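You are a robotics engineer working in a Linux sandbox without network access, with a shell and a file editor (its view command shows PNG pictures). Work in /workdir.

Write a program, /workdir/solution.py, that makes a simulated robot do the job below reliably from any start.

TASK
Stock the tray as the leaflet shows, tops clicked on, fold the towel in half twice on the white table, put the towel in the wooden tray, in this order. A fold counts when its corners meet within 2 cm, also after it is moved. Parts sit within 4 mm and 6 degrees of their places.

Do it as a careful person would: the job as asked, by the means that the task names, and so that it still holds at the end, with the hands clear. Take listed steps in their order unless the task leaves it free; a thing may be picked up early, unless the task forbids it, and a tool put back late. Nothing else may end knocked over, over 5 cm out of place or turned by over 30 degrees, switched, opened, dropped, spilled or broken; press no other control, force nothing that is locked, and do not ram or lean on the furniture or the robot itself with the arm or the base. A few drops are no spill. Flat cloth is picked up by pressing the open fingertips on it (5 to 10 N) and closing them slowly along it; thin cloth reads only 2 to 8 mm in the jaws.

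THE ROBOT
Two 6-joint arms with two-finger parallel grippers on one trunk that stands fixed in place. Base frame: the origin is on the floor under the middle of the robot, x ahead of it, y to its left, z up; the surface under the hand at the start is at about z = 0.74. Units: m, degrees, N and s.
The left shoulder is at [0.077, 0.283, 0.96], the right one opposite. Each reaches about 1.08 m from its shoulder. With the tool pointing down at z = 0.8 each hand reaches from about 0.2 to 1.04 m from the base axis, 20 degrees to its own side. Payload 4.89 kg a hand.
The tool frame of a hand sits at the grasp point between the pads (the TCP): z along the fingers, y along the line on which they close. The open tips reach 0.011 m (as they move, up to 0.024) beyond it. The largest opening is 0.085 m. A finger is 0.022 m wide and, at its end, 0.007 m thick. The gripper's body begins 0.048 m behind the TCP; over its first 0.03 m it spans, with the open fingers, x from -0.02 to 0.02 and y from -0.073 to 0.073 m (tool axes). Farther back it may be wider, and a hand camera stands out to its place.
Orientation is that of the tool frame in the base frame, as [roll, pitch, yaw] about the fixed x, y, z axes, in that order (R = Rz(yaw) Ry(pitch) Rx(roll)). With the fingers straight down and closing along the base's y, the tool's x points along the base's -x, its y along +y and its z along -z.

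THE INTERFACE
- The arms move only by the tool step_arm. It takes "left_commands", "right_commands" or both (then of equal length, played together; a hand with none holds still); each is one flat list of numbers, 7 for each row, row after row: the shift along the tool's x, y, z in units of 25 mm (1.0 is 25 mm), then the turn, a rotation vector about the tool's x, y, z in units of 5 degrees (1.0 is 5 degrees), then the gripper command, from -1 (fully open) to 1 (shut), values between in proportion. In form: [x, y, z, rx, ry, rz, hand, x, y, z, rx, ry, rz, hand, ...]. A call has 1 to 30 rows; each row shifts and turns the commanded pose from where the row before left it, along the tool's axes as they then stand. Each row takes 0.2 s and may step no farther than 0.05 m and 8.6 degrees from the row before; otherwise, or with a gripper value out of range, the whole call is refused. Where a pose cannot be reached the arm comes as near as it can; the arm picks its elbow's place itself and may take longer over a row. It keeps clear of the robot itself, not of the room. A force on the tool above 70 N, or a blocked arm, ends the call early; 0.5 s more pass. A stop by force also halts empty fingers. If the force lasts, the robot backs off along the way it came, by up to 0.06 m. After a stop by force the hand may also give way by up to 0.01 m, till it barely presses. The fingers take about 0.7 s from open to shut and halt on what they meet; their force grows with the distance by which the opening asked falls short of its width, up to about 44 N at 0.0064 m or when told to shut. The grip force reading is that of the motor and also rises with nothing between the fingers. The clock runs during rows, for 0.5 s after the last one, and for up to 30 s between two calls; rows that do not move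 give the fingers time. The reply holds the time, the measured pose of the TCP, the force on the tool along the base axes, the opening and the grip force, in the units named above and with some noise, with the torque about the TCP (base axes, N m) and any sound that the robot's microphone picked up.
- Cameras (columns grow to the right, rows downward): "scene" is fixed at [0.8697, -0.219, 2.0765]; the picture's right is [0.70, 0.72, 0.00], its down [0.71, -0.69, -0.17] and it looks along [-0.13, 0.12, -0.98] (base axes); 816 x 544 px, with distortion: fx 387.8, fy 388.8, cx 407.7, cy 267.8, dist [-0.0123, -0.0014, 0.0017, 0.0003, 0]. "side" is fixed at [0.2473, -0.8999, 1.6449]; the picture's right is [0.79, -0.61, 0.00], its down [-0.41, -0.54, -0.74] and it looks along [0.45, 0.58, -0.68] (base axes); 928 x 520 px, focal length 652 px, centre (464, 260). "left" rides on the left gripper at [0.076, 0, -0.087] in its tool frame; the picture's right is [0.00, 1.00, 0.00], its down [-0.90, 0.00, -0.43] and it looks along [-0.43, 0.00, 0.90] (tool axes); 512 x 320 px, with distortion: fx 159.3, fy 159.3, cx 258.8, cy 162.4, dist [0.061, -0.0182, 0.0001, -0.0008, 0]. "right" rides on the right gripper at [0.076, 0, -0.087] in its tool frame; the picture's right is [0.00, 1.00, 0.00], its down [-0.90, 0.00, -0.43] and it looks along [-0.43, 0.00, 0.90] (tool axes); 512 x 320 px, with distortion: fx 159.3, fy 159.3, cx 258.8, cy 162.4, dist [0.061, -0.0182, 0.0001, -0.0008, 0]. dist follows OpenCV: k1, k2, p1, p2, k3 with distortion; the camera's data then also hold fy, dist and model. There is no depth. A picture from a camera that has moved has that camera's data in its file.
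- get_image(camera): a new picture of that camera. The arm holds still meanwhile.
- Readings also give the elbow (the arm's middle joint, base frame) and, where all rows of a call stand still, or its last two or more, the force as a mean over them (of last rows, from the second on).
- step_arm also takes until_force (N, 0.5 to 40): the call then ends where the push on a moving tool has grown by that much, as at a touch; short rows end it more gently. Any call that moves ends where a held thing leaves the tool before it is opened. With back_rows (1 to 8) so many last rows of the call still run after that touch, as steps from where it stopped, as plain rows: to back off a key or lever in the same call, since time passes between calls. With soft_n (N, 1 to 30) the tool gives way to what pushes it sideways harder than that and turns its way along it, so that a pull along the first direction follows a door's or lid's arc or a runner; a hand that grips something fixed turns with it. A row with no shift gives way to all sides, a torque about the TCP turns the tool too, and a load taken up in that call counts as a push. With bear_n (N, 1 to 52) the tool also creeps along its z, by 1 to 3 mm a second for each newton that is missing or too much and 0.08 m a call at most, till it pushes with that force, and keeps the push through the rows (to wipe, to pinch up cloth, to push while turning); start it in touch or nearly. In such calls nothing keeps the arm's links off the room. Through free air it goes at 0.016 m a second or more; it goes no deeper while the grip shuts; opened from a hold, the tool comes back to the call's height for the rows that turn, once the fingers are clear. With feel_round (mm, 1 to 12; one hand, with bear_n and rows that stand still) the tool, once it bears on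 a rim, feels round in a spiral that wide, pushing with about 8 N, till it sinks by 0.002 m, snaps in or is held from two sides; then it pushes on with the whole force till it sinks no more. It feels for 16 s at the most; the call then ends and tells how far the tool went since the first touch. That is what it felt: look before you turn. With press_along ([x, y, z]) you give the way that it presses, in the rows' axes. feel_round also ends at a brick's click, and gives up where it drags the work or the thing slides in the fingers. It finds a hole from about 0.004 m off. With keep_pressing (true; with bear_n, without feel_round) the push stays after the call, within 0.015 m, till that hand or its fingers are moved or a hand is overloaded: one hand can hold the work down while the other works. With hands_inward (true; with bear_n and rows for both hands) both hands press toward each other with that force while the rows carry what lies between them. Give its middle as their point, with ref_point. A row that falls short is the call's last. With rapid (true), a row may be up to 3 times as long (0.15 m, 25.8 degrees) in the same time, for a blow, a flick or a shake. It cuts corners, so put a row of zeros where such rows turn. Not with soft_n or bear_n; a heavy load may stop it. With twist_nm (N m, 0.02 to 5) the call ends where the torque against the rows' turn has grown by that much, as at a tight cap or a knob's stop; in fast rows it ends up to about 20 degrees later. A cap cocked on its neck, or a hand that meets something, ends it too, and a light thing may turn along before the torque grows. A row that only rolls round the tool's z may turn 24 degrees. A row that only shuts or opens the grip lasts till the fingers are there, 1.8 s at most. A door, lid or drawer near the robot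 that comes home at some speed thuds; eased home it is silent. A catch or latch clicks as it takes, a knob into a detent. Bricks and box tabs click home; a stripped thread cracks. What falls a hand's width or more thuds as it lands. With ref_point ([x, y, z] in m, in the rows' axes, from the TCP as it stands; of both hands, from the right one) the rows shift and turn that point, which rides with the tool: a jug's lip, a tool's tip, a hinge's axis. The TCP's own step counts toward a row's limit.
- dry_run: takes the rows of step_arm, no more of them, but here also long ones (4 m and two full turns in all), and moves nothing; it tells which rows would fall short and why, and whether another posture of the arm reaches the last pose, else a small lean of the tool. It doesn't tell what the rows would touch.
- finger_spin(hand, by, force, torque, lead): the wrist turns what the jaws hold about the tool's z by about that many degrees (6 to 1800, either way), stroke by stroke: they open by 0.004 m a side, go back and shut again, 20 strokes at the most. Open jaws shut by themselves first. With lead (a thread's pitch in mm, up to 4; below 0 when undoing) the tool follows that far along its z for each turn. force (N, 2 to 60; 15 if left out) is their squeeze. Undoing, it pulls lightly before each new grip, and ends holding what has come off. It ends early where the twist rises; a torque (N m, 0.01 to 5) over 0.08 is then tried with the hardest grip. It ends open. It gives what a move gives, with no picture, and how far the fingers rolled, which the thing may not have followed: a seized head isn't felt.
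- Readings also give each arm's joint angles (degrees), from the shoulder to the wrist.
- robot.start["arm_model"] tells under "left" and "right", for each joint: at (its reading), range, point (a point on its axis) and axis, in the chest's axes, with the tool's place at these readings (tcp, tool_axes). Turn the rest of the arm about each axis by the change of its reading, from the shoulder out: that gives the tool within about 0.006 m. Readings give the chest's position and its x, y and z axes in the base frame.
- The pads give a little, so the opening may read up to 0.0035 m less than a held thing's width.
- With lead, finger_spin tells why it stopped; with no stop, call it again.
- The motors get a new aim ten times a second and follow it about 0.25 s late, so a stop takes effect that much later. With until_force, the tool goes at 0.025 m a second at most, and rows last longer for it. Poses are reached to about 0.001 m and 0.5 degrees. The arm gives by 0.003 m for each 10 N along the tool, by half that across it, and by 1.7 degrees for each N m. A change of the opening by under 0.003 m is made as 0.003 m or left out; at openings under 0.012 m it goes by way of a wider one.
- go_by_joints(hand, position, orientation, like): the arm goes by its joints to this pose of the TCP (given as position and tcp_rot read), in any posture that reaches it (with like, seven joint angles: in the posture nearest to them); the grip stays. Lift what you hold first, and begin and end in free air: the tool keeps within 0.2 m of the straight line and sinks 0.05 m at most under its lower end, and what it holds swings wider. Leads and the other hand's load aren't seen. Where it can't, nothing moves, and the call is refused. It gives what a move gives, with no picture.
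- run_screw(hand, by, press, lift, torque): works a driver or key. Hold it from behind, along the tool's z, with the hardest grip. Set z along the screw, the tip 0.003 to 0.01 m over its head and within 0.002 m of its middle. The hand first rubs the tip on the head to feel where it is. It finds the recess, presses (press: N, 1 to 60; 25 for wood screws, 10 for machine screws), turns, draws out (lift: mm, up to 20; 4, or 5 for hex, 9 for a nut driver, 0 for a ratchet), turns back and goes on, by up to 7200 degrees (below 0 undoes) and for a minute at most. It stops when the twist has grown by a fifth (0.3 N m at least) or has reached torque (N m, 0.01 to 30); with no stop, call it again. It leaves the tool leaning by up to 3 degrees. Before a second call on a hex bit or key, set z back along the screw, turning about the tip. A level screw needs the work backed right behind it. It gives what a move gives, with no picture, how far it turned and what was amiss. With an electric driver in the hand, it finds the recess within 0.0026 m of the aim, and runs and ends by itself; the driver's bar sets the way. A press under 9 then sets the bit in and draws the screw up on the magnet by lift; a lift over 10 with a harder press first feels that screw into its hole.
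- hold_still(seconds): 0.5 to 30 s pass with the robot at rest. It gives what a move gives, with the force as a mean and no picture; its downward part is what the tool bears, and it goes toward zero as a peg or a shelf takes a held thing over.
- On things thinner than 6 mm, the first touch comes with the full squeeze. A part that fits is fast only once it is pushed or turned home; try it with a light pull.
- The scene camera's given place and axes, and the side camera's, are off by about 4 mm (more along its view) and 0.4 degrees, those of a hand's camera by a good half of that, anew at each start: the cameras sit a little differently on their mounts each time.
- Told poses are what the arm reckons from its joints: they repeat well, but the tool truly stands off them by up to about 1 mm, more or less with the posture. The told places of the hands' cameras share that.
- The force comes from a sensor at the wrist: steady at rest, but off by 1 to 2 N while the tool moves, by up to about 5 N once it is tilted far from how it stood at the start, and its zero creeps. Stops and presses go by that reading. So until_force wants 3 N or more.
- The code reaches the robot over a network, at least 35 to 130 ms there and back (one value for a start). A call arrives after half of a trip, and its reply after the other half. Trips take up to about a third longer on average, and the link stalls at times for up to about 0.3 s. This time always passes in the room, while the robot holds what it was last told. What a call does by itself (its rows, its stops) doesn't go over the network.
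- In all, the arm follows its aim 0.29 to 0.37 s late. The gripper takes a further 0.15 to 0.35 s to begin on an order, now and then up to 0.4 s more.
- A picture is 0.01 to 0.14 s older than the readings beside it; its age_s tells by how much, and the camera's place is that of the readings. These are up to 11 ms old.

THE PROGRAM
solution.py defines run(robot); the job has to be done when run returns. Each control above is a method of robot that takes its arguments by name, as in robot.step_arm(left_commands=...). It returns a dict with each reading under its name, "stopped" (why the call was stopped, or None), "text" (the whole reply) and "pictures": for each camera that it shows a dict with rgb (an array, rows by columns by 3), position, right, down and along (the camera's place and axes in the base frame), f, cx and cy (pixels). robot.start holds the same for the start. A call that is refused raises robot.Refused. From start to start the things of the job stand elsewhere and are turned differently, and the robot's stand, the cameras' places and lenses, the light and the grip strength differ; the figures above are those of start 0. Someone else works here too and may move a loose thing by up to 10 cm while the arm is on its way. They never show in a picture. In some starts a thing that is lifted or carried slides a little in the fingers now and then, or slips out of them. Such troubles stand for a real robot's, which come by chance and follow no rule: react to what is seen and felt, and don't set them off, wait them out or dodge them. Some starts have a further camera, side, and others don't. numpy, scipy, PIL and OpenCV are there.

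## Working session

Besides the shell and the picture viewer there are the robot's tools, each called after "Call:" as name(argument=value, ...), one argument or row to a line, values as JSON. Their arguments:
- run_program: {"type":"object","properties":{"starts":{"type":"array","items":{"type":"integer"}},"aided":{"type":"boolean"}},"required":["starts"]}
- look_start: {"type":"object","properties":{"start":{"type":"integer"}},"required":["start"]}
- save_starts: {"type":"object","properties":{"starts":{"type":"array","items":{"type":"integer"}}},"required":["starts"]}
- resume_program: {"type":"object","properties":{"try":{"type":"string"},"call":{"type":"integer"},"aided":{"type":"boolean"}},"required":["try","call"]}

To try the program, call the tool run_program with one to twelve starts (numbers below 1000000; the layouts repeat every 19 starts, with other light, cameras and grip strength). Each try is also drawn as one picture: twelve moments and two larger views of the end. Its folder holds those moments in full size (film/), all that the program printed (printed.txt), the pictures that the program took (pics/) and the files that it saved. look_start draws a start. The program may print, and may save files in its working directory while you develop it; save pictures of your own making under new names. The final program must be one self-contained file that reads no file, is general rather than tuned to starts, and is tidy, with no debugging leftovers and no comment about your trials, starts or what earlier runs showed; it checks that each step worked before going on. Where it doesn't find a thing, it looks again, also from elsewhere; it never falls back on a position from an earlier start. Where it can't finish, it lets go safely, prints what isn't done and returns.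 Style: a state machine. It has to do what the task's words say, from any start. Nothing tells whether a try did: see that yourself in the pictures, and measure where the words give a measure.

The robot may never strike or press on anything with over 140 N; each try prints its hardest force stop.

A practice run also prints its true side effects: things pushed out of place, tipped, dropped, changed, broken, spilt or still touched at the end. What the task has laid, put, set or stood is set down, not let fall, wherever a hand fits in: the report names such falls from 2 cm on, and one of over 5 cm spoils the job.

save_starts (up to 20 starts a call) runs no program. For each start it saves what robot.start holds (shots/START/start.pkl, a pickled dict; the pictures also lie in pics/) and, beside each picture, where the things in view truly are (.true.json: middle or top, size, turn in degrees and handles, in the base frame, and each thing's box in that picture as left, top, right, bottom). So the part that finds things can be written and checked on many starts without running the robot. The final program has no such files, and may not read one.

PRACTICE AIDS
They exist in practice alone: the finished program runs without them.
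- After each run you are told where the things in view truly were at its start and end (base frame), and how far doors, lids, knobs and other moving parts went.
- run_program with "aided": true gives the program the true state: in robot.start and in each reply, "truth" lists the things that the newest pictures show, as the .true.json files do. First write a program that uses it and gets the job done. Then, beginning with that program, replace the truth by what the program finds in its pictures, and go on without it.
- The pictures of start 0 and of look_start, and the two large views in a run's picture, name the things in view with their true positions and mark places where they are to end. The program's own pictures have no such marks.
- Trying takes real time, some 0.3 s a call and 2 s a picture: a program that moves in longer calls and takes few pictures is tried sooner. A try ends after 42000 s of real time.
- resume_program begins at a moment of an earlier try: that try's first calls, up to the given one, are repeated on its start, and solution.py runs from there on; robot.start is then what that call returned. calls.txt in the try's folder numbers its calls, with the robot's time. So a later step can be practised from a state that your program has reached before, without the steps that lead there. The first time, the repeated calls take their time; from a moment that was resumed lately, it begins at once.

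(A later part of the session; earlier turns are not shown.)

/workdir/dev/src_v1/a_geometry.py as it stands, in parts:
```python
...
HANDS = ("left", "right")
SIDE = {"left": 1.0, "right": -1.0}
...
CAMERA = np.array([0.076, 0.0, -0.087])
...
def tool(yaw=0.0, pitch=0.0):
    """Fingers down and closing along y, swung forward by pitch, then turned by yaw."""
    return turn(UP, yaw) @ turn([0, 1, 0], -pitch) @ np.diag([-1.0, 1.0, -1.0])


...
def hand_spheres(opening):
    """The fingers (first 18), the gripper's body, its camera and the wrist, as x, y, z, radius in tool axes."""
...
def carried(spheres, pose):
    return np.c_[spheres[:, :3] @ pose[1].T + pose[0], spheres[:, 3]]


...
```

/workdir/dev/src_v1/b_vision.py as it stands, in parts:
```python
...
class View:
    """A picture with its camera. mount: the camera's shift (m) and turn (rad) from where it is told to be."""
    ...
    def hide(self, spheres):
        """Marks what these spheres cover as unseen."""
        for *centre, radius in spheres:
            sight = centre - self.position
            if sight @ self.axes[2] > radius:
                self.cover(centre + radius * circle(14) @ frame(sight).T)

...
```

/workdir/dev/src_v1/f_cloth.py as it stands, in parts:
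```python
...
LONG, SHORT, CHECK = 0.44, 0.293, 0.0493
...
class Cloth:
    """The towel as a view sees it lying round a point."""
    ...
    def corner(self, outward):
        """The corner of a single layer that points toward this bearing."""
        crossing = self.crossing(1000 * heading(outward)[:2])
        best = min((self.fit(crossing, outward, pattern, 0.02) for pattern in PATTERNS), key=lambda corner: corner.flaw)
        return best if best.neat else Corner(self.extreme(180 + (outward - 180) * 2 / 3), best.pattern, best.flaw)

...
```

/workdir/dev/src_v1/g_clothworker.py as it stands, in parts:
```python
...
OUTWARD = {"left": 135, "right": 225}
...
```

Call:
run_program(
  starts=[93,94,95,96,97,98,99,100,101,102,103,104],
)

```text
start 93: the program ran to its end; ended at 987 s after 550 calls; force stops 0; side effects: none; picture: runs/031_start93/film.png
truly, at the start (base frame, m): oil cruet middle [0.445, 0.514, 0.791], turned 60.0 degrees; vinegar cruet middle [0.825, 0.256, 0.791], turned -82.0 degrees; salt shaker middle [0.443, 0.268, 0.77], turned 106.0 degrees; pepper shaker middle [0.589, 0.487, 0.77], turned 96.0 degrees; pourer middle [0.575, 0.362, 0.75], turned 119.0 degrees; pourer middle [0.433, 0.357, 0.75], turned 52.0 degrees; shaker top middle [0.819, 0.374, 0.748], turned 71.0 degrees; shaker top middle [0.749, 0.221, 0.748], turned -5.0 degrees; towel middle [0.613, 0.035, 0.763], its own corners [[0.578, -0.082, 0.741], [0.653, -0.017, 0.741], [0.698, 0.154, 0.767], [0.58, 0.059, 0.777]], 22% lying open; white table top [0.734, -0.02, 0.74], turned -90.0 degrees; wooden tray top [0.535, -0.315, 0.746], turned -90.0 degrees; pourer holder middle [0.484, 0.395, 0.75], turned -90.0 degrees; wooden tray middle [0.569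, -0.315, 0.753], turned -90.0 degrees; leaflet middle [0.922, -0.211, 0.873], turned -99.0 degrees
truly, at the end (base frame, m): oil cruet middle [0.671, -0.206, 0.797], turned 76.0 degrees; vinegar cruet middle [0.672, -0.272, 0.797], turned -65.0 degrees; salt shaker middle [0.674, -0.339, 0.776], turned 121.0 degrees; pepper shaker middle [0.675, -0.404, 0.776], turned 119.0 degrees; pourer middle [0.671, -0.206, 0.862], turned 170.0 degrees; pourer middle [0.672, -0.272, 0.862], turned 157.0 degrees; shaker top middle [0.675, -0.404, 0.807], turned 90.0 degrees; shaker top middle [0.674, -0.339, 0.807], turned 23.0 degrees; towel middle [0.529, -0.313, 0.75], its own corners [[0.454, -0.415, 0.749], [0.457, -0.408, 0.75], [0.462, -0.418, 0.754], [0.453, -0.418, 0.747]], 26% lying open; white table top [0.734, -0.02, 0.74], turned -90.0 degrees; wooden tray top [0.536, -0.308, 0.746], turned -89.0 degrees; pourer holder middle [0.484, 0.395, 0.75], turned -90.0 degrees
the pourer has been moved
the pepper did not go into its place
the top is not where it was
a hand did not get where it should (stopped in row 1 (right hand): the held thing left the tool; the commanded pose is now the measured one)

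start 94: the program ran to its end; ended at 1603 s after 822 calls; force stops 0; side effects: none; picture: runs/031_start94/film.png
truly, at the start (base frame, m): oil cruet middle [0.617, 0.049, 0.791], turned 135.0 degrees; vinegar cruet middle [0.907, 0.076, 0.791], turned -123.0 degrees; salt shaker middle [0.648, 0.143, 0.77], turned -16.0 degrees; pepper shaker middle [0.971, 0.366, 0.77], turned -43.0 degrees; pourer middle [0.588, 0.314, 0.75], turned 127.0 degrees; pourer middle [0.938, 0.266, 0.75], turned 130.0 degrees; shaker top middle [0.746, 0.347, 0.748], turned -46.0 degrees; shaker top middle [0.867, 0.183, 0.748], turned 162.0 degrees; towel middle [0.763, 0.02, 0.761], its own corners [[0.723, -0.106, 0.741], [0.802, -0.047, 0.741], [0.87, 0.131, 0.741], [0.704, 0.04, 0.777]], 27% lying open; white table top [0.884, -0.12, 0.74], turned -90.0 degrees; wooden tray top [0.685, -0.415, 0.746], turned -90.0 degrees; pourer holder middle [0.648, 0.298, 0.75], turned -92.0 degrees; wooden tray middle [0.719, -0.415, 0.753], turned -90.0 degrees; leaflet middle [1.044, -0.378, 0.873], turned -100.0 degrees
truly, at the end (base frame, m): oil cruet middle [0.821, -0.316, 0.797], turned 152.0 degrees; vinegar cruet middle [0.822, -0.382, 0.797], turned -117.0 degrees; salt shaker middle [0.822, -0.448, 0.776], turned -1.0 degrees; pepper shaker middle [0.822, -0.514, 0.776], turned -27.0 degrees; pourer middle [0.822, -0.382, 0.862], turned 98.0 degrees; pourer middle [0.821, -0.316, 0.862], turned -170.0 degrees; shaker top middle [0.822, -0.514, 0.807], turned -32.0 degrees; shaker top middle [0.822, -0.448, 0.807], turned 171.0 degrees; towel middle [0.68, -0.423, 0.75], its own corners [[0.613, -0.528, 0.751], [0.607, -0.527, 0.747], [0.606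, -0.523, 0.749], [0.61, -0.526, 0.75]], 26% lying open; white table top [0.884, -0.12, 0.74], turned -90.0 degrees; wooden tray top [0.685, -0.415, 0.746], turned -90.0 degrees
a hand did not get where it should (stopped in row 4 (left hand): the held thing left the tool; the commanded pose is now the measured one)
the pepper is not where it was
the towel got away on its way (out of reach)
the corners of the fold do not meet

start 95: the program ran to its end; ended at 865 s after 456 calls; force stops 0; side effects: none; picture: runs/031_start95/film.png
truly, at the start (base frame, m): oil cruet middle [0.553, 0.446, 0.791], turned 141.0 degrees; vinegar cruet middle [0.773, 0.436, 0.791], turned -87.0 degrees; salt shaker middle [0.511, 0.214, 0.77], turned -170.0 degrees; pepper shaker middle [0.479, 0.445, 0.77], turned 21.0 degrees; pourer middle [0.645, 0.357, 0.75], turned 96.0 degrees; pourer middle [0.764, 0.329, 0.75], turned 135.0 degrees; shaker top middle [0.839, 0.214, 0.748], turned 27.0 degrees; shaker top middle [0.73, 0.23, 0.748], turned 170.0 degrees; towel middle [0.537, 0.044, 0.761], its own corners [[0.499, -0.074, 0.744], [0.581, -0.073, 0.741], [0.578, 0.137, 0.741], [0.432, 0.096, 0.742]], 25% lying open; white table top [0.734, -0.07, 0.74], turned -90.0 degrees; wooden tray top [0.535, -0.365, 0.746], turned -90.0 degrees; pourer holder middle [0.484, 0.345, 0.75], turned -90.0 degrees; wooden tray middle [0.569, -0.365, 0.753], turned -90.0 degrees
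truly, at the end (base frame, m): oil cruet middle [0.672, -0.266, 0.797], turned 156.0 degrees; vinegar cruet middle [0.671, -0.332, 0.797], turned -71.0 degrees; salt shaker middle [0.671, -0.398, 0.776], turned -170.0 degrees; pepper shaker middle [0.672, -0.464, 0.776], turned 37.0 degrees; pourer middle [0.671, -0.332, 0.862], turned -156.0 degrees; pourer middle [0.672, -0.266, 0.862], turned -153.0 degrees; shaker top middle [0.671, -0.398, 0.807], turned 42.0 degrees; shaker top middle [0.672, -0.464, 0.807], turned -174.0 degrees; towel middle [0.533, -0.361, 0.75], its own corners [[0.469, -0.256, 0.759], [0.468, -0.251, 0.747], [0.464, -0.254, 0.748], [0.466, -0.256, 0.754]], 27% lying open; white table top [0.734, -0.07, 0.74], turned -90.0 degrees; wooden tray top [0.535, -0.365, 0.746], turned -90.0 degrees; pourer holder middle [0.484, 0.345, 0.75], turned -90.0 degrees

start 96: the program ran to its end; ended at 946 s after 486 calls; force stops 0; side effects: none; picture: runs/031_start96/film.png
truly, at the start (base frame, m): oil cruet middle [0.703, 0.537, 0.791], turned 29.0 degrees; vinegar cruet middle [0.661, 0.291, 0.791], turned 114.0 degrees; salt shaker middle [0.627, 0.528, 0.77], turned 64.0 degrees; pepper shaker middle [0.926, 0.526, 0.77], turned -91.0 degrees; pourer middle [0.669, 0.357, 0.75], turned -114.0 degrees; pourer middle [0.566, 0.343, 0.75], turned 164.0 degrees; shaker top middle [0.793, 0.456, 0.748], turned 33.0 degrees; shaker top middle [0.874, 0.35, 0.748], turned -27.0 degrees; towel middle [0.723, 0.095, 0.76], its own corners [[0.738, -0.029, 0.741], [0.795, 0.055, 0.741], [0.803, 0.218, 0.741], [0.573, 0.114, 0.742]], 29% lying open; white table top [0.884, 0.03, 0.74], turned -90.0 degrees; wooden tray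 top [0.685, -0.265, 0.746], turned -90.0 degrees; pourer holder middle [0.634, 0.445, 0.75], turned -90.0 degrees; wooden tray middle [0.719, -0.265, 0.753], turned -90.0 degrees
truly, at the end (base frame, m): oil cruet middle [0.822, -0.166, 0.797], turned 45.0 degrees; vinegar cruet middle [0.822, -0.232, 0.797], turned 129.0 degrees; salt shaker middle [0.822, -0.298, 0.776], turned 78.0 degrees; pepper shaker middle [0.821, -0.363, 0.776], turned -76.0 degrees; pourer middle [0.822, -0.232, 0.862], turned -171.0 degrees; pourer middle [0.822, -0.166, 0.862], turned -170.0 degrees; shaker top middle [0.821, -0.363, 0.807], turned 51.0 degrees; shaker top middle [0.822, -0.298, 0.807], turned -12.0 degrees; towel middle [0.679, -0.271, 0.75], its own corners [[0.61, -0.379, 0.749], [0.608, -0.372, 0.749], [0.617, -0.376, 0.753], [0.611, -0.376, 0.747]], 26% lying open; white table top [0.884, 0.03, 0.74], turned -90.0 degrees; wooden tray top [0.685, -0.265, 0.746], turned -90.0 degrees
the top is not where it was

start 97: the program ran to its end; ended at 1018 s after 503 calls; force stops 0; side effects: none; picture: runs/031_start97/film.png
truly, at the start (base frame, m): oil cruet middle [0.555, 0.452, 0.791], turned -127.0 degrees; vinegar cruet middle [0.92, 0.374, 0.791], turned -145.0 degrees; salt shaker middle [0.588, 0.199, 0.77], turned 171.0 degrees; pepper shaker middle [0.856, 0.11, 0.77], turned -84.0 degrees; pourer middle [0.682, 0.295, 0.75], turned 122.0 degrees; pourer middle [0.499, 0.134, 0.75], turned 146.0 degrees; shaker top middle [0.757, 0.39, 0.748], turned -17.0 degrees; shaker top middle [0.907, 0.178, 0.748], turned -113.0 degrees; towel middle [0.685, 0.065, 0.76], its own corners [[0.65, -0.068, 0.741], [0.744, -0.038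, 0.744], [0.811, 0.178, 0.756], [0.558, 0.149, 0.741]], 33% lying open; white table top [0.834, -0.07, 0.74], turned -90.0 degrees; wooden tray top [0.635, -0.365, 0.746], turned -90.0 degrees; pourer holder middle [0.584, 0.345, 0.75], turned -90.0 degrees; wooden tray middle [0.669, -0.365, 0.753], turned -90.0 degrees
truly, at the end (base frame, m): oil cruet middle [0.771, -0.266, 0.797], turned -110.0 degrees; vinegar cruet middle [0.772, -0.332, 0.797], turned -130.0 degrees; salt shaker middle [0.772, -0.398, 0.776], turned 127.0 degrees; pepper shaker middle [0.772, -0.464, 0.776], turned -68.0 degrees; pourer middle [0.772, -0.332, 0.862], turned -170.0 degrees; pourer middle [0.771, -0.266, 0.862], turned -153.0 degrees; shaker top middle [0.772, -0.464, 0.807], turned -3.0 degrees; shaker top middle [0.772, -0.398, 0.807], turned -96.0 degrees; towel middle [0.634, -0.375, 0.75], its own corners [[0.561, -0.478, 0.748], [0.559, -0.475, 0.751], [0.566, -0.477, 0.752], [0.56, -0.476, 0.747]], 26% lying open; white table top [0.834, -0.07, 0.74], turned -90.0 degrees; wooden tray top [0.635, -0.365, 0.746], turned -90.0 degrees

start 98: the program ran to its end; ended at 1012 s after 496 calls; force stops 0; side effects: none; picture: runs/031_start98/film.png
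truly, at the start (base frame, m): oil cruet middle [0.581, 0.152, 0.791], turned 176.0 degrees; vinegar cruet middle [0.51, 0.206, 0.791], turned -77.0 degrees; salt shaker middle [0.926, 0.135, 0.77], turned -90.0 degrees; pepper shaker middle [0.507, 0.385, 0.77], turned 2.0 degrees; pourer middle [0.601, 0.436, 0.75], turned 146.0 degrees; pourer middle [0.438, 0.206, 0.75], turned -179.0 degrees; shaker top middle [0.816, 0.172, 0.748], turned 141.0 degrees; shaker top middle [0.816, 0.328, 0.748], turned 159.0 degrees; towel middle [0.581, -0.039, 0.763], its own corners [[0.563, -0.152, 0.741], [0.649, -0.088, 0.741], [0.644, 0.097, 0.769], [0.516, -0.048, 0.743]], 23% lying open; white table top [0.784, -0.12, 0.74], turned -90.0 degrees; wooden tray top [0.585, -0.415, 0.746], turned -90.0 degrees; pourer holder middle [0.534, 0.295, 0.75], turned -90.0 degrees; wooden tray middle [0.619, -0.415, 0.753], turned -90.0 degrees; leaflet middle [0.91, -0.223, 0.873], turned -90.0 degrees
truly, at the end (base frame, m): oil cruet middle [0.721, -0.316, 0.797], turned -169.0 degrees; vinegar cruet middle [0.722, -0.382, 0.797], turned -63.0 degrees; salt shaker middle [0.722, -0.448, 0.776], turned -75.0 degrees; pepper shaker middle [0.721, -0.515, 0.776], turned 19.0 degrees; pourer middle [0.722, -0.382, 0.862], turned 170.0 degrees; pourer middle [0.721, -0.316, 0.862], turned -172.0 degrees; shaker top middle [0.722, -0.448, 0.807], turned 155.0 degrees; shaker top middle [0.721, -0.515, 0.807], turned 176.0 degrees; towel middle [0.584, -0.408, 0.75], its own corners [[0.514, -0.299, 0.75], [0.514, -0.307, 0.754], [0.518, -0.307, 0.756], [0.518, -0.299, 0.748]], 26% lying open; white table top [0.784, -0.12, 0.74], turned -90.0 degrees; wooden tray top [0.585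, -0.415, 0.746], turned -90.0 degrees
a hand did not get where it should (stopped in row 17 (left hand): the held thing left the tool; the commanded pose is now the measured one)

start 99: the program ran to its end; ended at 861 s after 441 calls; force stops 0; side effects: none; picture: runs/031_start99/film.png
truly, at the start (base frame, m): oil cruet middle [0.602, 0.477, 0.791], turned -80.0 degrees; vinegar cruet middle [0.499, 0.46, 0.791], turned 173.0 degrees; salt shaker middle [0.582, 0.262, 0.77], turned -114.0 degrees; pepper shaker middle [0.693, 0.353, 0.77], turned -42.0 degrees; pourer middle [0.856, 0.388, 0.75], turned 81.0 degrees; pourer middle [0.545, 0.171, 0.75], turned -101.0 degrees; shaker top middle [0.889, 0.302, 0.748], turned 97.0 degrees; shaker top middle [0.685, 0.443, 0.748], turned 15.0 degrees; towel middle [0.646, 0.128, 0.764], its own corners [[0.593, 0.023, 0.741], [0.687, 0.07, 0.741], [0.771, 0.225, 0.758], [0.618, 0.157, 0.778]], 24% lying open; white table top [0.784, -0.02, 0.74], turned -90.0 degrees; wooden tray top [0.585, -0.315, 0.746], turned -90.0 degrees; pourer holder middle [0.534, 0.395, 0.75], turned -90.0 degrees; wooden tray middle [0.619, -0.315, 0.753], turned -90.0 degrees; leaflet middle [0.94, -0.281, 0.873], turned -103.0 degrees
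truly, at the end (base frame, m): oil cruet middle [0.723, -0.216, 0.797], turned -65.0 degrees; vinegar cruet middle [0.722, -0.282, 0.797], turned -172.0 degrees; salt shaker middle [0.722, -0.348, 0.776], turned -115.0 degrees; pepper shaker middle [0.722, -0.415, 0.776], turned -27.0 degrees; pourer middle [0.722, -0.282, 0.862], turned -169.0 degrees; pourer middle [0.723, -0.216, 0.862], turned -173.0 degrees; shaker top middle [0.722, -0.348, 0.807], turned 115.0 degrees; shaker top middle [0.722, -0.415, 0.807], turned 32.0 degrees; towel middle [0.585, -0.321, 0.75], its own corners [[0.519, -0.425, 0.753], [0.519, -0.429, 0.747], [0.522, -0.424, 0.749], [0.517, -0.426, 0.751]], 26% lying open; white table top [0.784, -0.02, 0.74], turned -90.0 degrees; wooden tray top [0.586, -0.315, 0.746], turned -90.0 degrees; pourer holder middle [0.534, 0.395, 0.75], turned -90.0 degrees
the towel fell from the jaws

start 100: the program ran to its end; ended at 4790 s after 2102 calls; force stops 1, the hardest at 81 N; side effects: none; picture: runs/031_start100/film.png
truly, at the start (base frame, m): oil cruet middle [0.769, 0.565, 0.791], turned -82.0 degrees; vinegar cruet middle [0.589, 0.377, 0.791], turned 71.0 degrees; salt shaker middle [1.025, 0.258, 0.77], turned 67.0 degrees; pepper shaker middle [0.83, 0.358, 0.77], turned -9.0 degrees; pourer middle [0.616, 0.203, 0.75], turned -146.0 degrees; pourer middle [0.616, 0.545, 0.75], turned -176.0 degrees; shaker top middle [0.928, 0.443, 0.748], turned 96.0 degrees; shaker top middle [0.717, 0.346, 0.748], turned -67.0 degrees; towel middle [0.797, 0.125, 0.761], its own corners [[0.777, 0.0, 0.741], [0.854, 0.068, 0.741], [0.861, 0.256, 0.769], [0.767, 0.119, 0.749]], 23% lying open; white table top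 [0.884, 0.03, 0.74], turned -90.0 degrees; wooden tray top [0.685, -0.265, 0.746], turned -90.0 degrees; pourer holder middle [0.634, 0.445, 0.75], turned -90.0 degrees; wooden tray middle [0.719, -0.265, 0.753], turned -90.0 degrees
truly, at the end (base frame, m): oil cruet middle [0.82, -0.171, 0.797], turned -68.0 degrees; vinegar cruet middle [0.821, -0.236, 0.797], turned 83.0 degrees; salt shaker middle [0.822, -0.302, 0.776], turned 83.0 degrees; pepper shaker middle [0.823, -0.369, 0.776], turned 9.0 degrees; pourer middle [0.82, -0.171, 0.862], turned -169.0 degrees; pourer middle [0.821, -0.236, 0.862], turned -171.0 degrees; shaker top middle [0.823, -0.369, 0.807], turned 115.0 degrees; shaker top middle [0.822, -0.302, 0.807], turned -44.0 degrees; towel middle [0.737, 0.124, 0.759], its own corners [[0.865, 0.166, 0.741], [0.701, 0.191, 0.741], [0.556, 0.087, 0.743], [0.748, 0.087, 0.742]], 28% lying open; white table top [0.884, 0.03, 0.74], turned -90.0 degrees; wooden tray top [0.685, -0.271, 0.746], turned -89.0 degrees
the top is not in the jaws
no corner of the towel could be taken
the towel's side stays tucked in
the towel got away on its way (stopped in row 18 (left hand): the held thing left the tool; the commanded pose is now the measured one)
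the towel's near edge does not lie as it should
the towel got away on its way (stopped in row 15 (right hand): the held thing left the tool; the commanded pose is now the measured one)
the towel got away on its way (stopped in row 15 (right hand): the held thing left the tool; the commanded pose is now the measured one)
the towel's near edge does not lie as it should
the hands do not hold a short edge of the towel
the towel's third corner did not come up in the jaws
the towel's side stays tucked in
the towel's near edge does not lie as it should
the towel's side stays tucked in
the towel fell from the jaws
the towel's side stays tucked in
the towel does not slide to the table's edge
the towel got away on its way (None)
the towel does not come to lie flat
the towel's near edge does not lie as it should
the towel got away on its way (None)
the towel's side stays tucked in
the towel got away on its way (stopped in row 10 (left hand): the held thing left the tool; the commanded pose is now the measured one)
the towel does not slide to the table's edge
the towel's side stays tucked in
the towel does not come to lie flat
the towel got away on its way (stopped in row 15 (right hand): the held thing left the tool; the commanded pose is now the measured one)
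Not done: a fold of the towel, a fold of the towel, the towel in the tray

start 101: the program ran to its end; ended at 974 s after 450 calls; force stops 0; side effects: none; picture: runs/031_start101/film.png
truly, at the start (base frame, m): oil cruet middle [0.574, 0.272, 0.791], turned -102.0 degrees; vinegar cruet middle [0.763, 0.309, 0.791], turned 92.0 degrees; salt shaker middle [0.575, 0.487, 0.77], turned -1.0 degrees; pepper shaker middle [0.941, 0.27, 0.77], turned 33.0 degrees; pourer middle [0.668, 0.205, 0.75], turned -151.0 degrees; pourer middle [0.791, 0.414, 0.75], turned -155.0 degrees; shaker top middle [0.668, 0.468, 0.748], turned -33.0 degrees; shaker top middle [1.018, 0.38, 0.748], turned -110.0 degrees; towel middle [0.771, 0.072, 0.762], its own corners [[0.727, -0.026, 0.741], [0.808, 0.023, 0.741], [0.819, 0.198, 0.778], [0.642, 0.089, 0.763]], 22% lying open; white table top [0.884, -0.02, 0.74], turned -90.0 degrees; wooden tray top [0.685, -0.315, 0.746], turned -90.0 degrees; pourer holder middle [0.634, 0.395, 0.75], turned -90.0 degrees; wooden tray middle [0.719, -0.315, 0.753], turned -90.0 degrees
truly, at the end (base frame, m): oil cruet middle [0.821, -0.216, 0.797], turned -87.0 degrees; vinegar cruet middle [0.822, -0.282, 0.797], turned 107.0 degrees; salt shaker middle [0.821, -0.348, 0.776], turned 23.0 degrees; pepper shaker middle [0.822, -0.413, 0.776], turned 49.0 degrees; pourer middle [0.821, -0.216, 0.862], turned -171.0 degrees; pourer middle [0.822, -0.282, 0.862], turned -170.0 degrees; shaker top middle [0.822, -0.413, 0.807], turned -14.0 degrees; shaker top middle [0.821, -0.348, 0.807], turned -92.0 degrees; towel middle [0.683, -0.323, 0.75], its own corners [[0.615, -0.429, 0.752], [0.615, -0.423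, 0.752], [0.618, -0.426, 0.754], [0.614, -0.428, 0.747]], 26% lying open; white table top [0.884, -0.02, 0.74], turned -90.0 degrees; wooden tray top [0.685, -0.315, 0.746], turned -90.0 degrees
the towel fell from the jaws

start 102: the program ran to its end; ended at 1099 s after 546 calls; force stops 0; side effects: none; picture: runs/031_start102/film.png
truly, at the start (base frame, m): oil cruet middle [0.682, 0.476, 0.791], turned -171.0 degrees; vinegar cruet middle [1.092, 0.124, 0.791], turned -23.0 degrees; salt shaker middle [0.679, 0.099, 0.77], turned -128.0 degrees; pepper shaker middle [0.924, 0.233, 0.77], turned -47.0 degrees; pourer middle [0.633, 0.27, 0.75], turned -118.0 degrees; pourer middle [0.767, 0.473, 0.75], turned -166.0 degrees; shaker top middle [0.748, 0.265, 0.748], turned 127.0 degrees; shaker top middle [0.915, 0.335, 0.748], turned 39.0 degrees; towel middle [0.791, 0.012, 0.762], its own corners [[0.776, -0.121, 0.741], [0.851, -0.051, 0.741], [0.875, 0.16, 0.741], [0.653, 0.069, 0.794]], 31% lying open; white table top [0.934, -0.07, 0.74], turned -90.0 degrees; wooden tray top [0.735, -0.365, 0.746], turned -90.0 degrees; pourer holder middle [0.684, 0.345, 0.75], turned -90.0 degrees; wooden tray middle [0.769, -0.365, 0.753], turned -90.0 degrees
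truly, at the end (base frame, m): oil cruet middle [0.871, -0.265, 0.797], turned -156.0 degrees; vinegar cruet middle [0.871, -0.332, 0.797], turned -9.0 degrees; salt shaker middle [0.872, -0.398, 0.776], turned -114.0 degrees; pepper shaker middle [0.872, -0.465, 0.776], turned -29.0 degrees; pourer middle [0.871, -0.265, 0.862], turned 169.0 degrees; pourer middle [0.871, -0.332, 0.862], turned 171.0 degrees; shaker top middle [0.872, -0.398, 0.807], turned 143.0 degrees; shaker top middle [0.872, -0.465, 0.807], turned 55.0 degrees; towel middle [0.729, -0.359, 0.75], its own corners [[0.655, -0.254, 0.75], [0.655, -0.26, 0.752], [0.66, -0.257, 0.752], [0.655, -0.255, 0.749]], 26% lying open; white table top [0.934, -0.07, 0.74], turned -90.0 degrees; wooden tray top [0.735, -0.365, 0.746], turned -90.0 degrees
the salt has been moved

start 103: the program ran to its end; ended at 1384 s after 653 calls; force stops 0; side effects: none; picture: runs/031_start103/film.png
truly, at the start (base frame, m): oil cruet middle [0.45, 0.249, 0.791], turned 31.0 degrees; vinegar cruet middle [0.613, 0.311, 0.791], turned -50.0 degrees; salt shaker middle [0.883, 0.236, 0.77], turned -88.0 degrees; pepper shaker middle [0.693, 0.323, 0.77], turned 93.0 degrees; pourer middle [0.456, 0.448, 0.75], turned 47.0 degrees; pourer middle [0.512, 0.279, 0.75], turned -173.0 degrees; shaker top middle [0.484, 0.517, 0.748], turned 43.0 degrees; shaker top middle [0.771, 0.418, 0.748], turned -160.0 degrees; towel middle [0.607, 0.068, 0.764], its own corners [[0.552, -0.048, 0.745], [0.65, -0.006, 0.741], [0.713, 0.191, 0.741], [0.573, 0.106, 0.773]], 25% lying open; white table top [0.734, -0.02, 0.74], turned -90.0 degrees; wooden tray top [0.535, -0.315, 0.746], turned -90.0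 degrees; pourer holder middle [0.484, 0.395, 0.75], turned -90.0 degrees; wooden tray middle [0.569, -0.315, 0.753], turned -90.0 degrees; leaflet middle [0.911, -0.157, 0.873], turned -85.0 degrees
truly, at the end (base frame, m): oil cruet middle [0.672, -0.216, 0.797], turned 46.0 degrees; vinegar cruet middle [0.671, -0.282, 0.797], turned -34.0 degrees; salt shaker middle [0.672, -0.349, 0.776], turned -72.0 degrees; pepper shaker middle [0.672, -0.413, 0.776], turned 108.0 degrees; pourer middle [0.671, -0.282, 0.862], turned 151.0 degrees; pourer middle [0.672, -0.216, 0.862], turned -169.0 degrees; shaker top middle [0.672, -0.413, 0.807], turned 63.0 degrees; shaker top middle [0.672, -0.349, 0.807], turned -142.0 degrees; towel middle [0.529, -0.311, 0.75], its own corners [[0.463, -0.208, 0.754], [0.451, -0.211, 0.747], [0.451, -0.211, 0.749], [0.457, -0.217, 0.75]], 27% lying open; white table top [0.734, -0.02, 0.74], turned -90.0 degrees; wooden tray top [0.536, -0.315, 0.746], turned -90.0 degrees; pourer holder middle [0.484, 0.395, 0.75], turned -90.0 degrees
the towel's near edge does not lie as it should

start 104: the program ran to its end; ended at 922 s after 453 calls; force stops 0; side effects: none; picture: runs/031_start104/film.png
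truly, at the start (base frame, m): oil cruet middle [0.83, 0.337, 0.791], turned 92.0 degrees; vinegar cruet middle [0.681, 0.472, 0.791], turned 63.0 degrees; salt shaker middle [0.602, 0.474, 0.77], turned -18.0 degrees; pepper shaker middle [0.757, 0.24, 0.77], turned -92.0 degrees; pourer middle [0.646, 0.274, 0.75], turned -176.0 degrees; pourer middle [0.596, 0.224, 0.75], turned 155.0 degrees; shaker top middle [0.931, 0.206, 0.748], turned 152.0 degrees; shaker top middle [0.855, 0.427, 0.748], turned 78.0 degrees; towel middle [0.761, 0.097, 0.762], its own corners [[0.732, -0.023, 0.768], [0.805, 0.029, 0.741], [0.865, 0.2, 0.741], [0.629, 0.193, 0.742]], 28% lying open; white table top [0.884, -0.07, 0.74], turned -90.0 degrees; wooden tray top [0.685, -0.365, 0.746], turned -90.0 degrees; wooden tray middle [0.719, -0.365, 0.753], turned -90.0 degrees; pourer holder middle [0.634, 0.345, 0.75], turned -90.0 degrees
truly, at the end (base frame, m): oil cruet middle [0.821, -0.266, 0.797], turned 107.0 degrees; vinegar cruet middle [0.821, -0.332, 0.797], turned 79.0 degrees; salt shaker middle [0.822, -0.398, 0.776], turned -8.0 degrees; pepper shaker middle [0.821, -0.464, 0.776], turned -79.0 degrees; pourer middle [0.821, -0.332, 0.862], turned -168.0 degrees; pourer middle [0.821, -0.266, 0.862], turned -169.0 degrees; shaker top middle [0.822, -0.398, 0.807], turned 168.0 degrees; shaker top middle [0.821, -0.464, 0.807], turned 91.0 degrees; towel middle [0.684, -0.359, 0.749], its own corners [[0.619, -0.255, 0.753], [0.617, -0.251, 0.747], [0.615, -0.25, 0.749], [0.614, -0.259, 0.752]], 27% lying open; white table top [0.884, -0.07, 0.74], turned -90.0 degrees; wooden tray top [0.685, -0.365, 0.746], turned -90.0 degrees
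```

```bash
cd /workdir && ls runs/031_start100 && ls runs/031_start100/pics | wc -l && ls runs/031_start100/pics | sed -n '1,6p;$p' && sed -n '1,3p' runs/031_start100/calls.txt | cut -c1-200 && grep -n -i "force\b.*stop\|stopped\|above" runs/031_start100/calls.txt | head -5 | cut -c1-250
```

```text
calls.txt
film
film.png
pics
printed.txt
solution.py
1024
000_left.json
000_left.png
000_right.json
000_right.png
000_scene.json
000_scene.png
994_right.png
1 2.5 s step_arm
2 2.6 s get_image
3 4.5 s get_image
```

View /workdir/runs/031_start100/film.png

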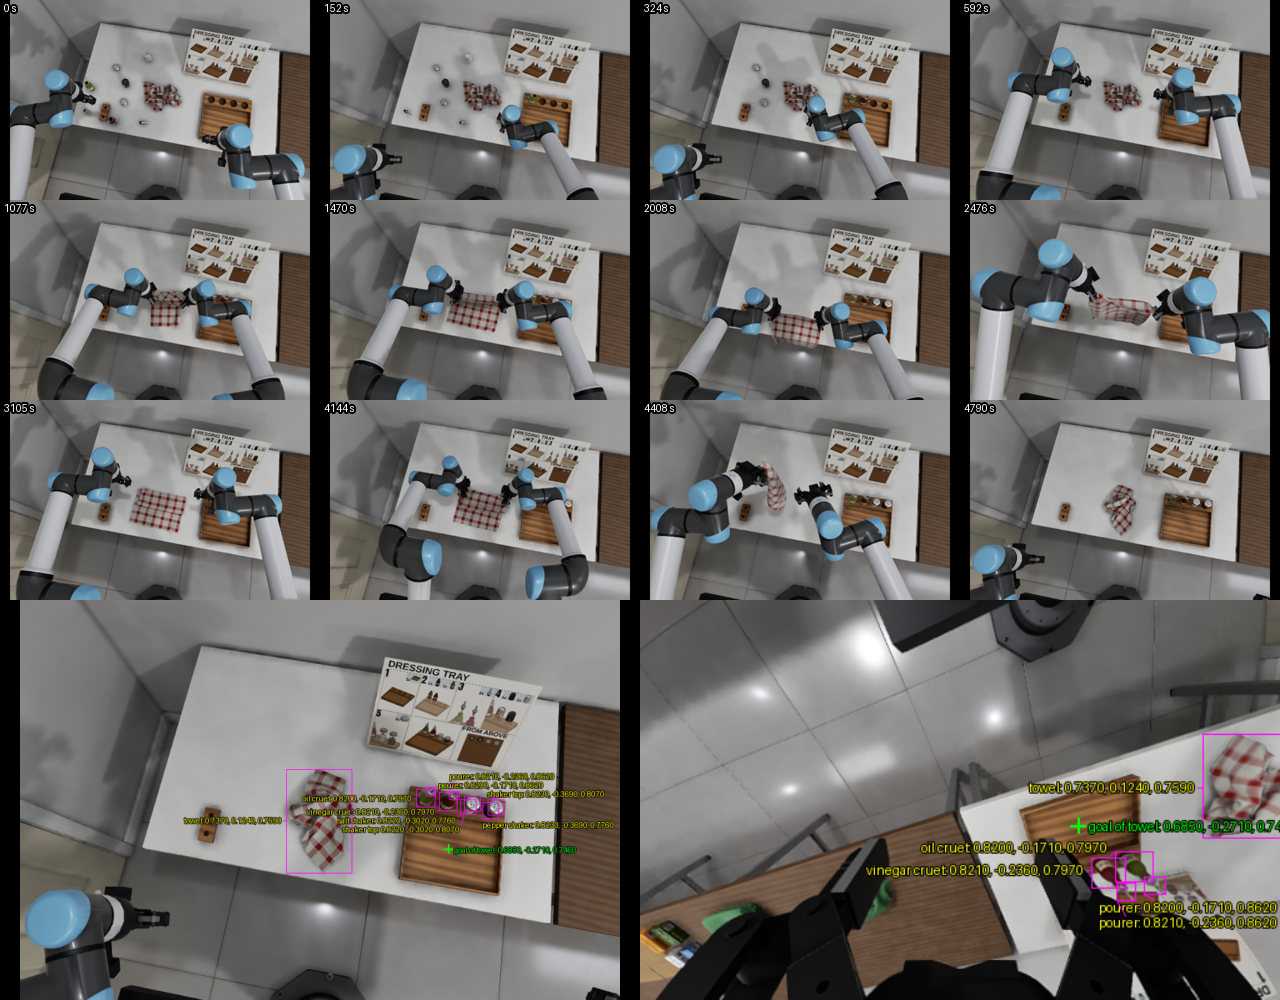

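```bash
cd /workdir && sed -n '/^class View/,/^def fit_outline/p' dev/src/b_vision.py | head -75; grep -n "def redness" -A6 dev/src/*.py; cat runs/031_start100/pics/994_right.json; ls runs/031_start100/pics | sort -n | tail -3; cat dev/ld.py
```

```text
class View:
    """A picture with its camera. mount: the camera's shift (m) and turn (rad) from where it is told to be."""

    def __init__(self, picture, mount):
        self.rgb = picture["rgb"].astype(np.float32)
        self.told = np.array(picture["position"]), np.array([picture[k] for k in ("right", "down", "along")])
        self.focal = np.array([picture["f"], picture.get("fy", picture["f"])])
        self.middle = np.array([picture["cx"], picture["cy"]])
        self.dist = np.zeros(5) if picture.get("dist") is None else np.array(picture["dist"], float)
        self.free = np.ones(self.rgb.shape[:2], np.float32)
        self.slopes, self.white = slopes(self.rgb), table_white(self.rgb)
        self.remount(mount)

    def remount(self, mount):
        position, axes = self.told
        self.position = position + mount[:3] @ axes
        self.axes = Rotation.from_rotvec(mount[3:]).as_matrix() @ axes

    def project(self, points):
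        c = (points - self.position) @ self.axes.T
        x, y = (np.clip(c[..., k] / np.maximum(c[..., 2], 1e-3), -2, 2) for k in (0, 1))
        k1, k2, p1, p2, k3 = self.dist
        r2 = np.minimum(x * x + y * y, 4.0)
        bulge = 1 + r2 * (k1 + r2 * (k2 + r2 * k3))
        bent = x * bulge + 2 * p1 * x * y + p2 * (r2 + 2 * x * x), y * bulge + 2 * p2 * x * y + p1 * (r2 + 2 * y * y)
        return np.stack(bent, -1) * self.focal + self.middle

    def rays(self, pixels):
        flat = (np.reshape(pixels, (-1, 1, 2)) - self.middle) / self.focal
        xy = cv2.undistortPoints(flat, np.eye(3), self.dist)[:, 0]
        return unit(np.c_[xy, np.ones(len(xy))] @ self.axes).reshape(*np.shape(pixels)[:-1], 3)

    def tinted(self, tint):
        """The view with no edges but those of what has this tint."""
        view = copy.copy(self)
        view.slopes = slopes(np.dstack([100 - 100 * tints(self.rgb / self.white)[tint]] * 3))
        return view

    def sees(self, points):
        return sample(self.free, self.project(points)) > 0.9

    def cover(self, points):
        """Marks what lies between these points as unseen."""
        points = points[(points - self.position) @ self.axes[2] > 0]
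        if len(points):
            cv2.fillConvexPoly(self.free, cv2.convexHull(np.round(self.project(points)).astype(np.int32)), 0.0)

    def hide(self, spheres):
        """Marks what these spheres cover as unseen."""
        for *centre, radius in spheres:
            sight = centre - self.position
            if sight @ self.axes[2] > radius:
                self.cover(centre + radius * circle(14) @ frame(sight).T)

    def normals(self, points, tangents):
        pixels = self.project(points)
        return pixels, unit(self.project(points + 1e-4 * tangents) - pixels)[..., ::-1] * [1, -1]

    def agreement(self, outline, shifts):
        """How well an outline, moved by each shift, runs along the picture's edges (up to 1).

        An outline is its points, its tangents and the side on which it is lighter (zeros if that is not known)."""
        points, tangents, lighter = outline
        pixels, n = self.normals(points, tangents)
        sign = np.sign(((self.project(points + 1e-4 * lighter) - pixels) * n).sum(1)) * lighter.any(axis=1)
        pixels = self.project(points + shifts[:, None])
        free, g = sample(self.free, pixels), sample(self.slopes, pixels)
        across, along = g[..., 0] * n[:, 0] + g[..., 1] * n[:, 1], g[..., 0] * n[:, 1] - g[..., 1] * n[:, 0]
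        power = across ** 2 + along ** 2
        score = np.where(sign, sign * across / (np.sqrt(power) + 6), 0.6 * (across ** 2 - along ** 2) / (power + 6))
        weight = np.where(sign, 2 / max(np.count_nonzero(sign), 12), 1 / max(np.sum(sign == 0), 30))
        return (score * free) @ weight / np.maximum(free @ weight, 0.7 * weight.sum() + 1e-9)

    def nearest_edges(self, pixels, normals, reach):
        """Where, along each normal, the clearest edge lies, and how far it is to be trusted."""
dev/src/b_vision.py:25:def redness(colours):
dev/src/b_vision.py-26-    """0 off the towel's stripes, 0.05 to 0.2 on them and more than twice that where they cross."""
dev/src/b_vision.py-27-    r, g, b = np.moveaxis(colours, -1, 0)
dev/src/b_vision.py-28-    red, yellow = (r - g) / (r + g + 0.03), (g - b) / (r + g + 0.03)
dev/src/b_vision.py-29-    not_wood = ramp((yellow - 0.02) / np.maximum(red, 0.01), 0.5, 0.35) * ramp(yellow, 0.12, 0.08) * ramp(r, 0.12, 0.2)
dev/src/b_vision.py-30-    return np.float32(red * ramp(r - g, 0.02, 0.05) * not_wood)
dev/src/b_vision.py-31-
{"position": [0.5166, -0.055, 1.0239], "right": [-0.0037, 1.0, 0.0014], "down": [0.9041, 0.0028, 0.4271], "along": [0.4271, 0.0029, -0.9041], "f": 159.3, "cx": 258.8, "cy": 162.4, "fy": 159.3, "dist": [0.061, -0.0182, 0.0001, -0.0008, 0], "model": "radial", "age_s": 0.027}2163_right.png
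2165_right.json
2165_right.png
import sys,pickle,glob,time; sys.path.insert(0,'/workdir/dev')
from core import *
import core
def state(f):
    d=pickle.load(open(f,'rb')); room=Room(None,None,None,None); room.__dict__.update(d['room']); room.loose=[Part(**p) for p in room.loose]; room.done=list(d['room'].get('placed',d['room'].get('done')))
    class J(Job):
        def __init__(s): s.fallen=set(); s.room=room; s.mount=d['mount']; s.steps=d['steps']
    return J()
def states(run): return sorted(glob.glob(f'/workdir/runs/{run}/state_*.pkl'),key=lambda f:int(f.split('_')[-1][:-4]))
def view(run,k):
    d=pickle.load(open(f'/workdir/runs/{run}/views/{int(k):03d}.pkl','rb')); v=View.__new__(View); v.__dict__.update(d)
    v.rgb=v.rgb.astype(np.float32); v.free=v.free.astype(np.float32); v.slopes=slopes(v.rgb); return v
```

```bash
cd /workdir && cat > dev/t_100.py <<'E'
import sys,json,os; sys.path.insert(0,'/workdir/dev')
from ld import *
def pics(run):
    out=[]
    for f in glob.glob(f'/workdir/runs/{run}/pics/*.json'):
        if 'true' in f: continue
        n,cam=os.path.basename(f)[:-5].split('_'); out.append((int(n),cam,f))
    return sorted(out)
def load(f):
    p=json.load(open(f)); p['rgb']=cv2.imread(f[:-4]+'png')[...,::-1]; return View(p,np.zeros(6))
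if __name__=='__main__':
    run='031_start100'; o=np.array([.534,.117,.74]); ims=[]
    for n,cam,f in pics(run):
        p=json.load(open(f))
        if cam in HANDS and n>330 and abs(p['position'][2]-1.026)<.004 and p['position'][0]<.62:
            v=load(f); R=tool(); pose=(v.position-R@CAMERA,R); v.hide(carried(hand_spheres(.03)[:-5],pose)+[0,0,0,.002])
            c=Cloth(v,o+[.03,SHORT/2*SIDE[cam],.001])
            try: k=c.corner(OUTWARD[cam]); s=f'{np.round((k.point-o)[:2]*1000).astype(int).tolist()} {k.pattern} {k.flaw}'
            except Trouble as t: s=str(t)
            print(n,cam[0],round((p['position'][0]-o[0])*1000),s,len(c.crossings),end='\n' if cam=='right' else '  | ')
E
python dev/t_100.py
```

```text
575 l 32 [63, 77] (0.0075, 0.015) 0 12  | 576 r 31 [51, -180] (0.015, 0.0075) 0 18
582 l -19 [-24, 120] (0.0075, 0.015) 11 19  | 583 r -18 [-13, -139] (0.015, 0.0075) 0 18
590 l -17 [-22, 130] (0.0075, 0.015) 2 19  | 591 r -19 [-22, -129] (0.015, 0.0075) 0 18
609 l 31 [61, 146] (0.0075, 0.0305) 0 15  | 610 r 31 [57, -62] (0.0305, 0.039) 469 12
712 l 31 [60, 138] (0.0305, 0.039) 231 12  | 713 r 29 [56, -119] (0.0305, 0.0075) 0 12
719 l -15 [-17, 130] (0.0305, 0.039) 225 15  | 720 r -19 [-21, -127] (0.0305, 0.0075) 7 19
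739 l 31 [87, 199] (0.039, 0.015) 0 17  | 740 r 32 [62, -91] (0.015, 0.0075) 0 14
746 l -18 [4, 145] (0.039, 0.015) 0 16  | 747 r -20 [-20, -148] (0.015, 0.0075) 4 23
753 l -16 [-22, 141] (0.039, 0.015) 2 15  | 754 r -19 [-19, -152] (0.015, 0.0075) 4 22
945 l 31 [59, 110] (0.0305, 0.039) 78 13  | 946 r 30 [6, -140] (0.0305, 0.0075) 0 20
952 l -15 [-20, 116] (0.0305, 0.039) 122 17  | 953 r -18 [-16, -140] (0.0305, 0.0075) 0 19
959 l -15 [-19, 129] (0.0305, 0.039) 99 18  | 960 r -18 [-22, -127] (0.0305, 0.0075) 4 18
979 l 31 [80, 179] (0.039, 0.015) 0 13  | 980 r 30 [67, -109] (0.015, 0.0075) 0 11
986 l -18 [1, 148] (0.039, 0.015) 0 14  | 987 r -18 [-22, -146] (0.015, 0.0075) 1 17
993 l -17 [-20, 142] (0.039, 0.015) 0 16  | 994 r -17 [-21, -151] (0.015, 0.0075) 4 20
1182 l 31 [89, 123] (0.015, 0.039) 137 13  | 1183 r 31 [52, -131] (0.0305, 0.0075) 0 12
1189 l -14 [-20, 121] (0.015, 0.039) 172 16  | 1190 r -18 [-16, -138] (0.0305, 0.0075) 0 19
1196 l -15 [-19, 130] (0.015, 0.039) 178 17  | 1197 r -17 [-22, -129] (0.0305, 0.0075) 0 18
1215 l 32 [70, 181] (0.039, 0.015) 0 17  | 1216 r 30 [74, -105] (0.015, 0.0075) 64 15
1223 l -19 [7, 148] (0.039, 0.015) 0 18  | 1224 r -16 [-32, -132] (0.015, 0.0075) 70 23
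1230 l -19 [-23, 136] (0.039, 0.015) 0 18  | 1231 r -16 [-30, -151] (0.015, 0.0075) 21 24
1237 l -18 [-21, 138] (0.039, 0.015) 0 18  | 1238 r -16 [-30, -150] (0.015, 0.0075) 18 24
1244 l -17 [-21, 138] (0.039, 0.015) 0 18  | 1245 r -17 [-30, -150] (0.015, 0.0075) 19 24
1360 l 31 [64, 148] (0.015, 0.039) 71 15  | 1361 r 31 [53, -111] (0.0305, 0.0075) 0 15
1367 l -15 [-17, 143] (0.015, 0.039) 39 16  | 1368 r -18 [-19, -129] (0.0305, 0.0075) 0 19
1375 l -16 [-17, 129] (0.015, 0.039) 68 16  | 1376 r -18 [-21, -131] (0.0305, 0.0075) 0 19
1394 l 31 [60, 194] (0.039, 0.015) 0 18  | 1395 r 30 [43, -98] (0.015, 0.0075) 0 15
1401 l -18 [-10, 147] (0.039, 0.015) 0 16  | 1408 l -17 [-19, 145] (0.039, 0.015) 0 17  | 1409 r -21 [-19, -150] (0.015, 0.0075) 6 23
1431 l 31 [60, 112] (0.0305, 0.039) 172 15  | 1432 r 29 [48, -150] (0.0305, 0.0075) 0 18
1438 l -15 [-17, 128] (0.015, 0.039) 133 19  | 1439 r -19 [-21, -133] (0.0305, 0.0075) 3 18
1458 l 31 [71, 176] (0.039, 0.015) 0 12  | 1459 r 29 [57, -118] (0.015, 0.0075) 0 13
1559 l 33 [86, 152] (0.0075, 0.015) 0 14  | 1560 r 31 [76, -113] (0.0075, 0.0305) 235 11
1566 l -17 [-25, 130] (0.0075, 0.015) 1 14  | 1567 r -16 [-22, -130] (0.0075, 0.0305) 230 13
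1585 l 32 [81, 147] (0.0075, 0.0305) 0 15  | 1586 r 30 [71, -133] (0.039, 0.0305) 14 12
1592 l -18 [-23, 136] (0.0075, 0.0305) 34 19  | 1593 r -19 [-15, -120] (0.039, 0.0305) 69 19
1599 l -19 [-24, 139] (0.0075, 0.0305) 31 19  | 1600 r -19 [-14, -118] (0.039, 0.0305) 88 19
1606 l -18 [-24, 141] (0.0075, 0.0305) 32 19  | 1607 r -18 [-14, -117] (0.039, 0.0305) 75 19
1626 l 31 [54, 148] (0.0075, 0.015) 0 19  | 1627 r 30 [62, -119] (0.0075, 0.015) 249 16
1633 l -17 [-21, 133] (0.0075, 0.015) 4 19  | 1634 r -15 [-18, -132] (0.0075, 0.0305) 245 19
1652 l 32 [55, 144] (0.0075, 0.0305) 0 14  | 1653 r 31 [53, -111] (0.039, 0.0305) 91 12
1842 l 31 [80, 151] (0.0075, 0.0305) 0 13  | 1843 r 31 [48, -103] (0.039, 0.0305) 73 15
1849 l -18 [-22, 119] (0.0075, 0.0305) 6 18  | 1850 r -15 [-16, -163] (0.039, 0.0305) 46 20
1856 l -18 [-20, 128] (0.0075, 0.0305) 21 18  | 1857 r -14 [-19, -129] (0.039, 0.0305) 55 20
1875 l 32 [91, 143] (0.0075, 0.015) 0 12  | 1876 r 31 [76, -125] (0.0075, 0.0305) 228 13
1882 l -18 [-23, 132] (0.0075, 0.015) 0 15  | 1883 r -16 [-22, -131] (0.0075, 0.0305) 221 17
1902 l 32 [77, 155] (0.0075, 0.0305) 0 17  | 1903 r 30 [63, -102] (0.039, 0.0305) 50 15
1909 l -17 [-24, 136] (0.0075, 0.0305) 21 19  | 1910 r -19 [-14, -124] (0.039, 0.0305) 141 17
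1916 l -16 [-22, 141] (0.0075, 0.0305) 7 19  | 1917 r -18 [-15, -120] (0.039, 0.0305) 104 18
1923 l -18 [-21, 142] (0.0075, 0.0305) 11 19  | 1924 r -19 [-15, -120] (0.039, 0.0305) 85 17
1930 l -17 [-22, 142] (0.0075, 0.0305) 9 19  | 1931 r -19 [-15, -120] (0.039, 0.0305) 90 17
2067 l 32 [82, 96] (0.0305, 0.039) 176 10  | 2068 r 30 [59, -163] (0.0305, 0.0075) 0 15
2074 l -15 [-19, 124] (0.015, 0.039) 171 17  | 2075 r -18 [-19, -136] (0.0305, 0.0075) 16 16
2093 l 30 [73, 121] (0.0305, 0.0075) 187 13  | 2094 r 31 [78, -150] (0.015, 0.0075) 0 17
2100 l -14 [-19, 133] (0.0305, 0.0075) 142 17  | 2101 r -18 [-22, -138] (0.015, 0.0075) 9 19
2120 l 32 [94, 126] (0.015, 0.039) 146 15  | 2121 r 29 [82, -135] (0.0305, 0.0075) 0 15
2127 l -14 [-18, 127] (0.015, 0.039) 174 18  | 2128 r -19 [-20, -133] (0.0305, 0.0075) 4 19
2146 l 31 [75, 117] (0.015, 0.0075) 200 12  | 2147 r 31 [82, -145] (0.015, 0.0075) 0 14
```

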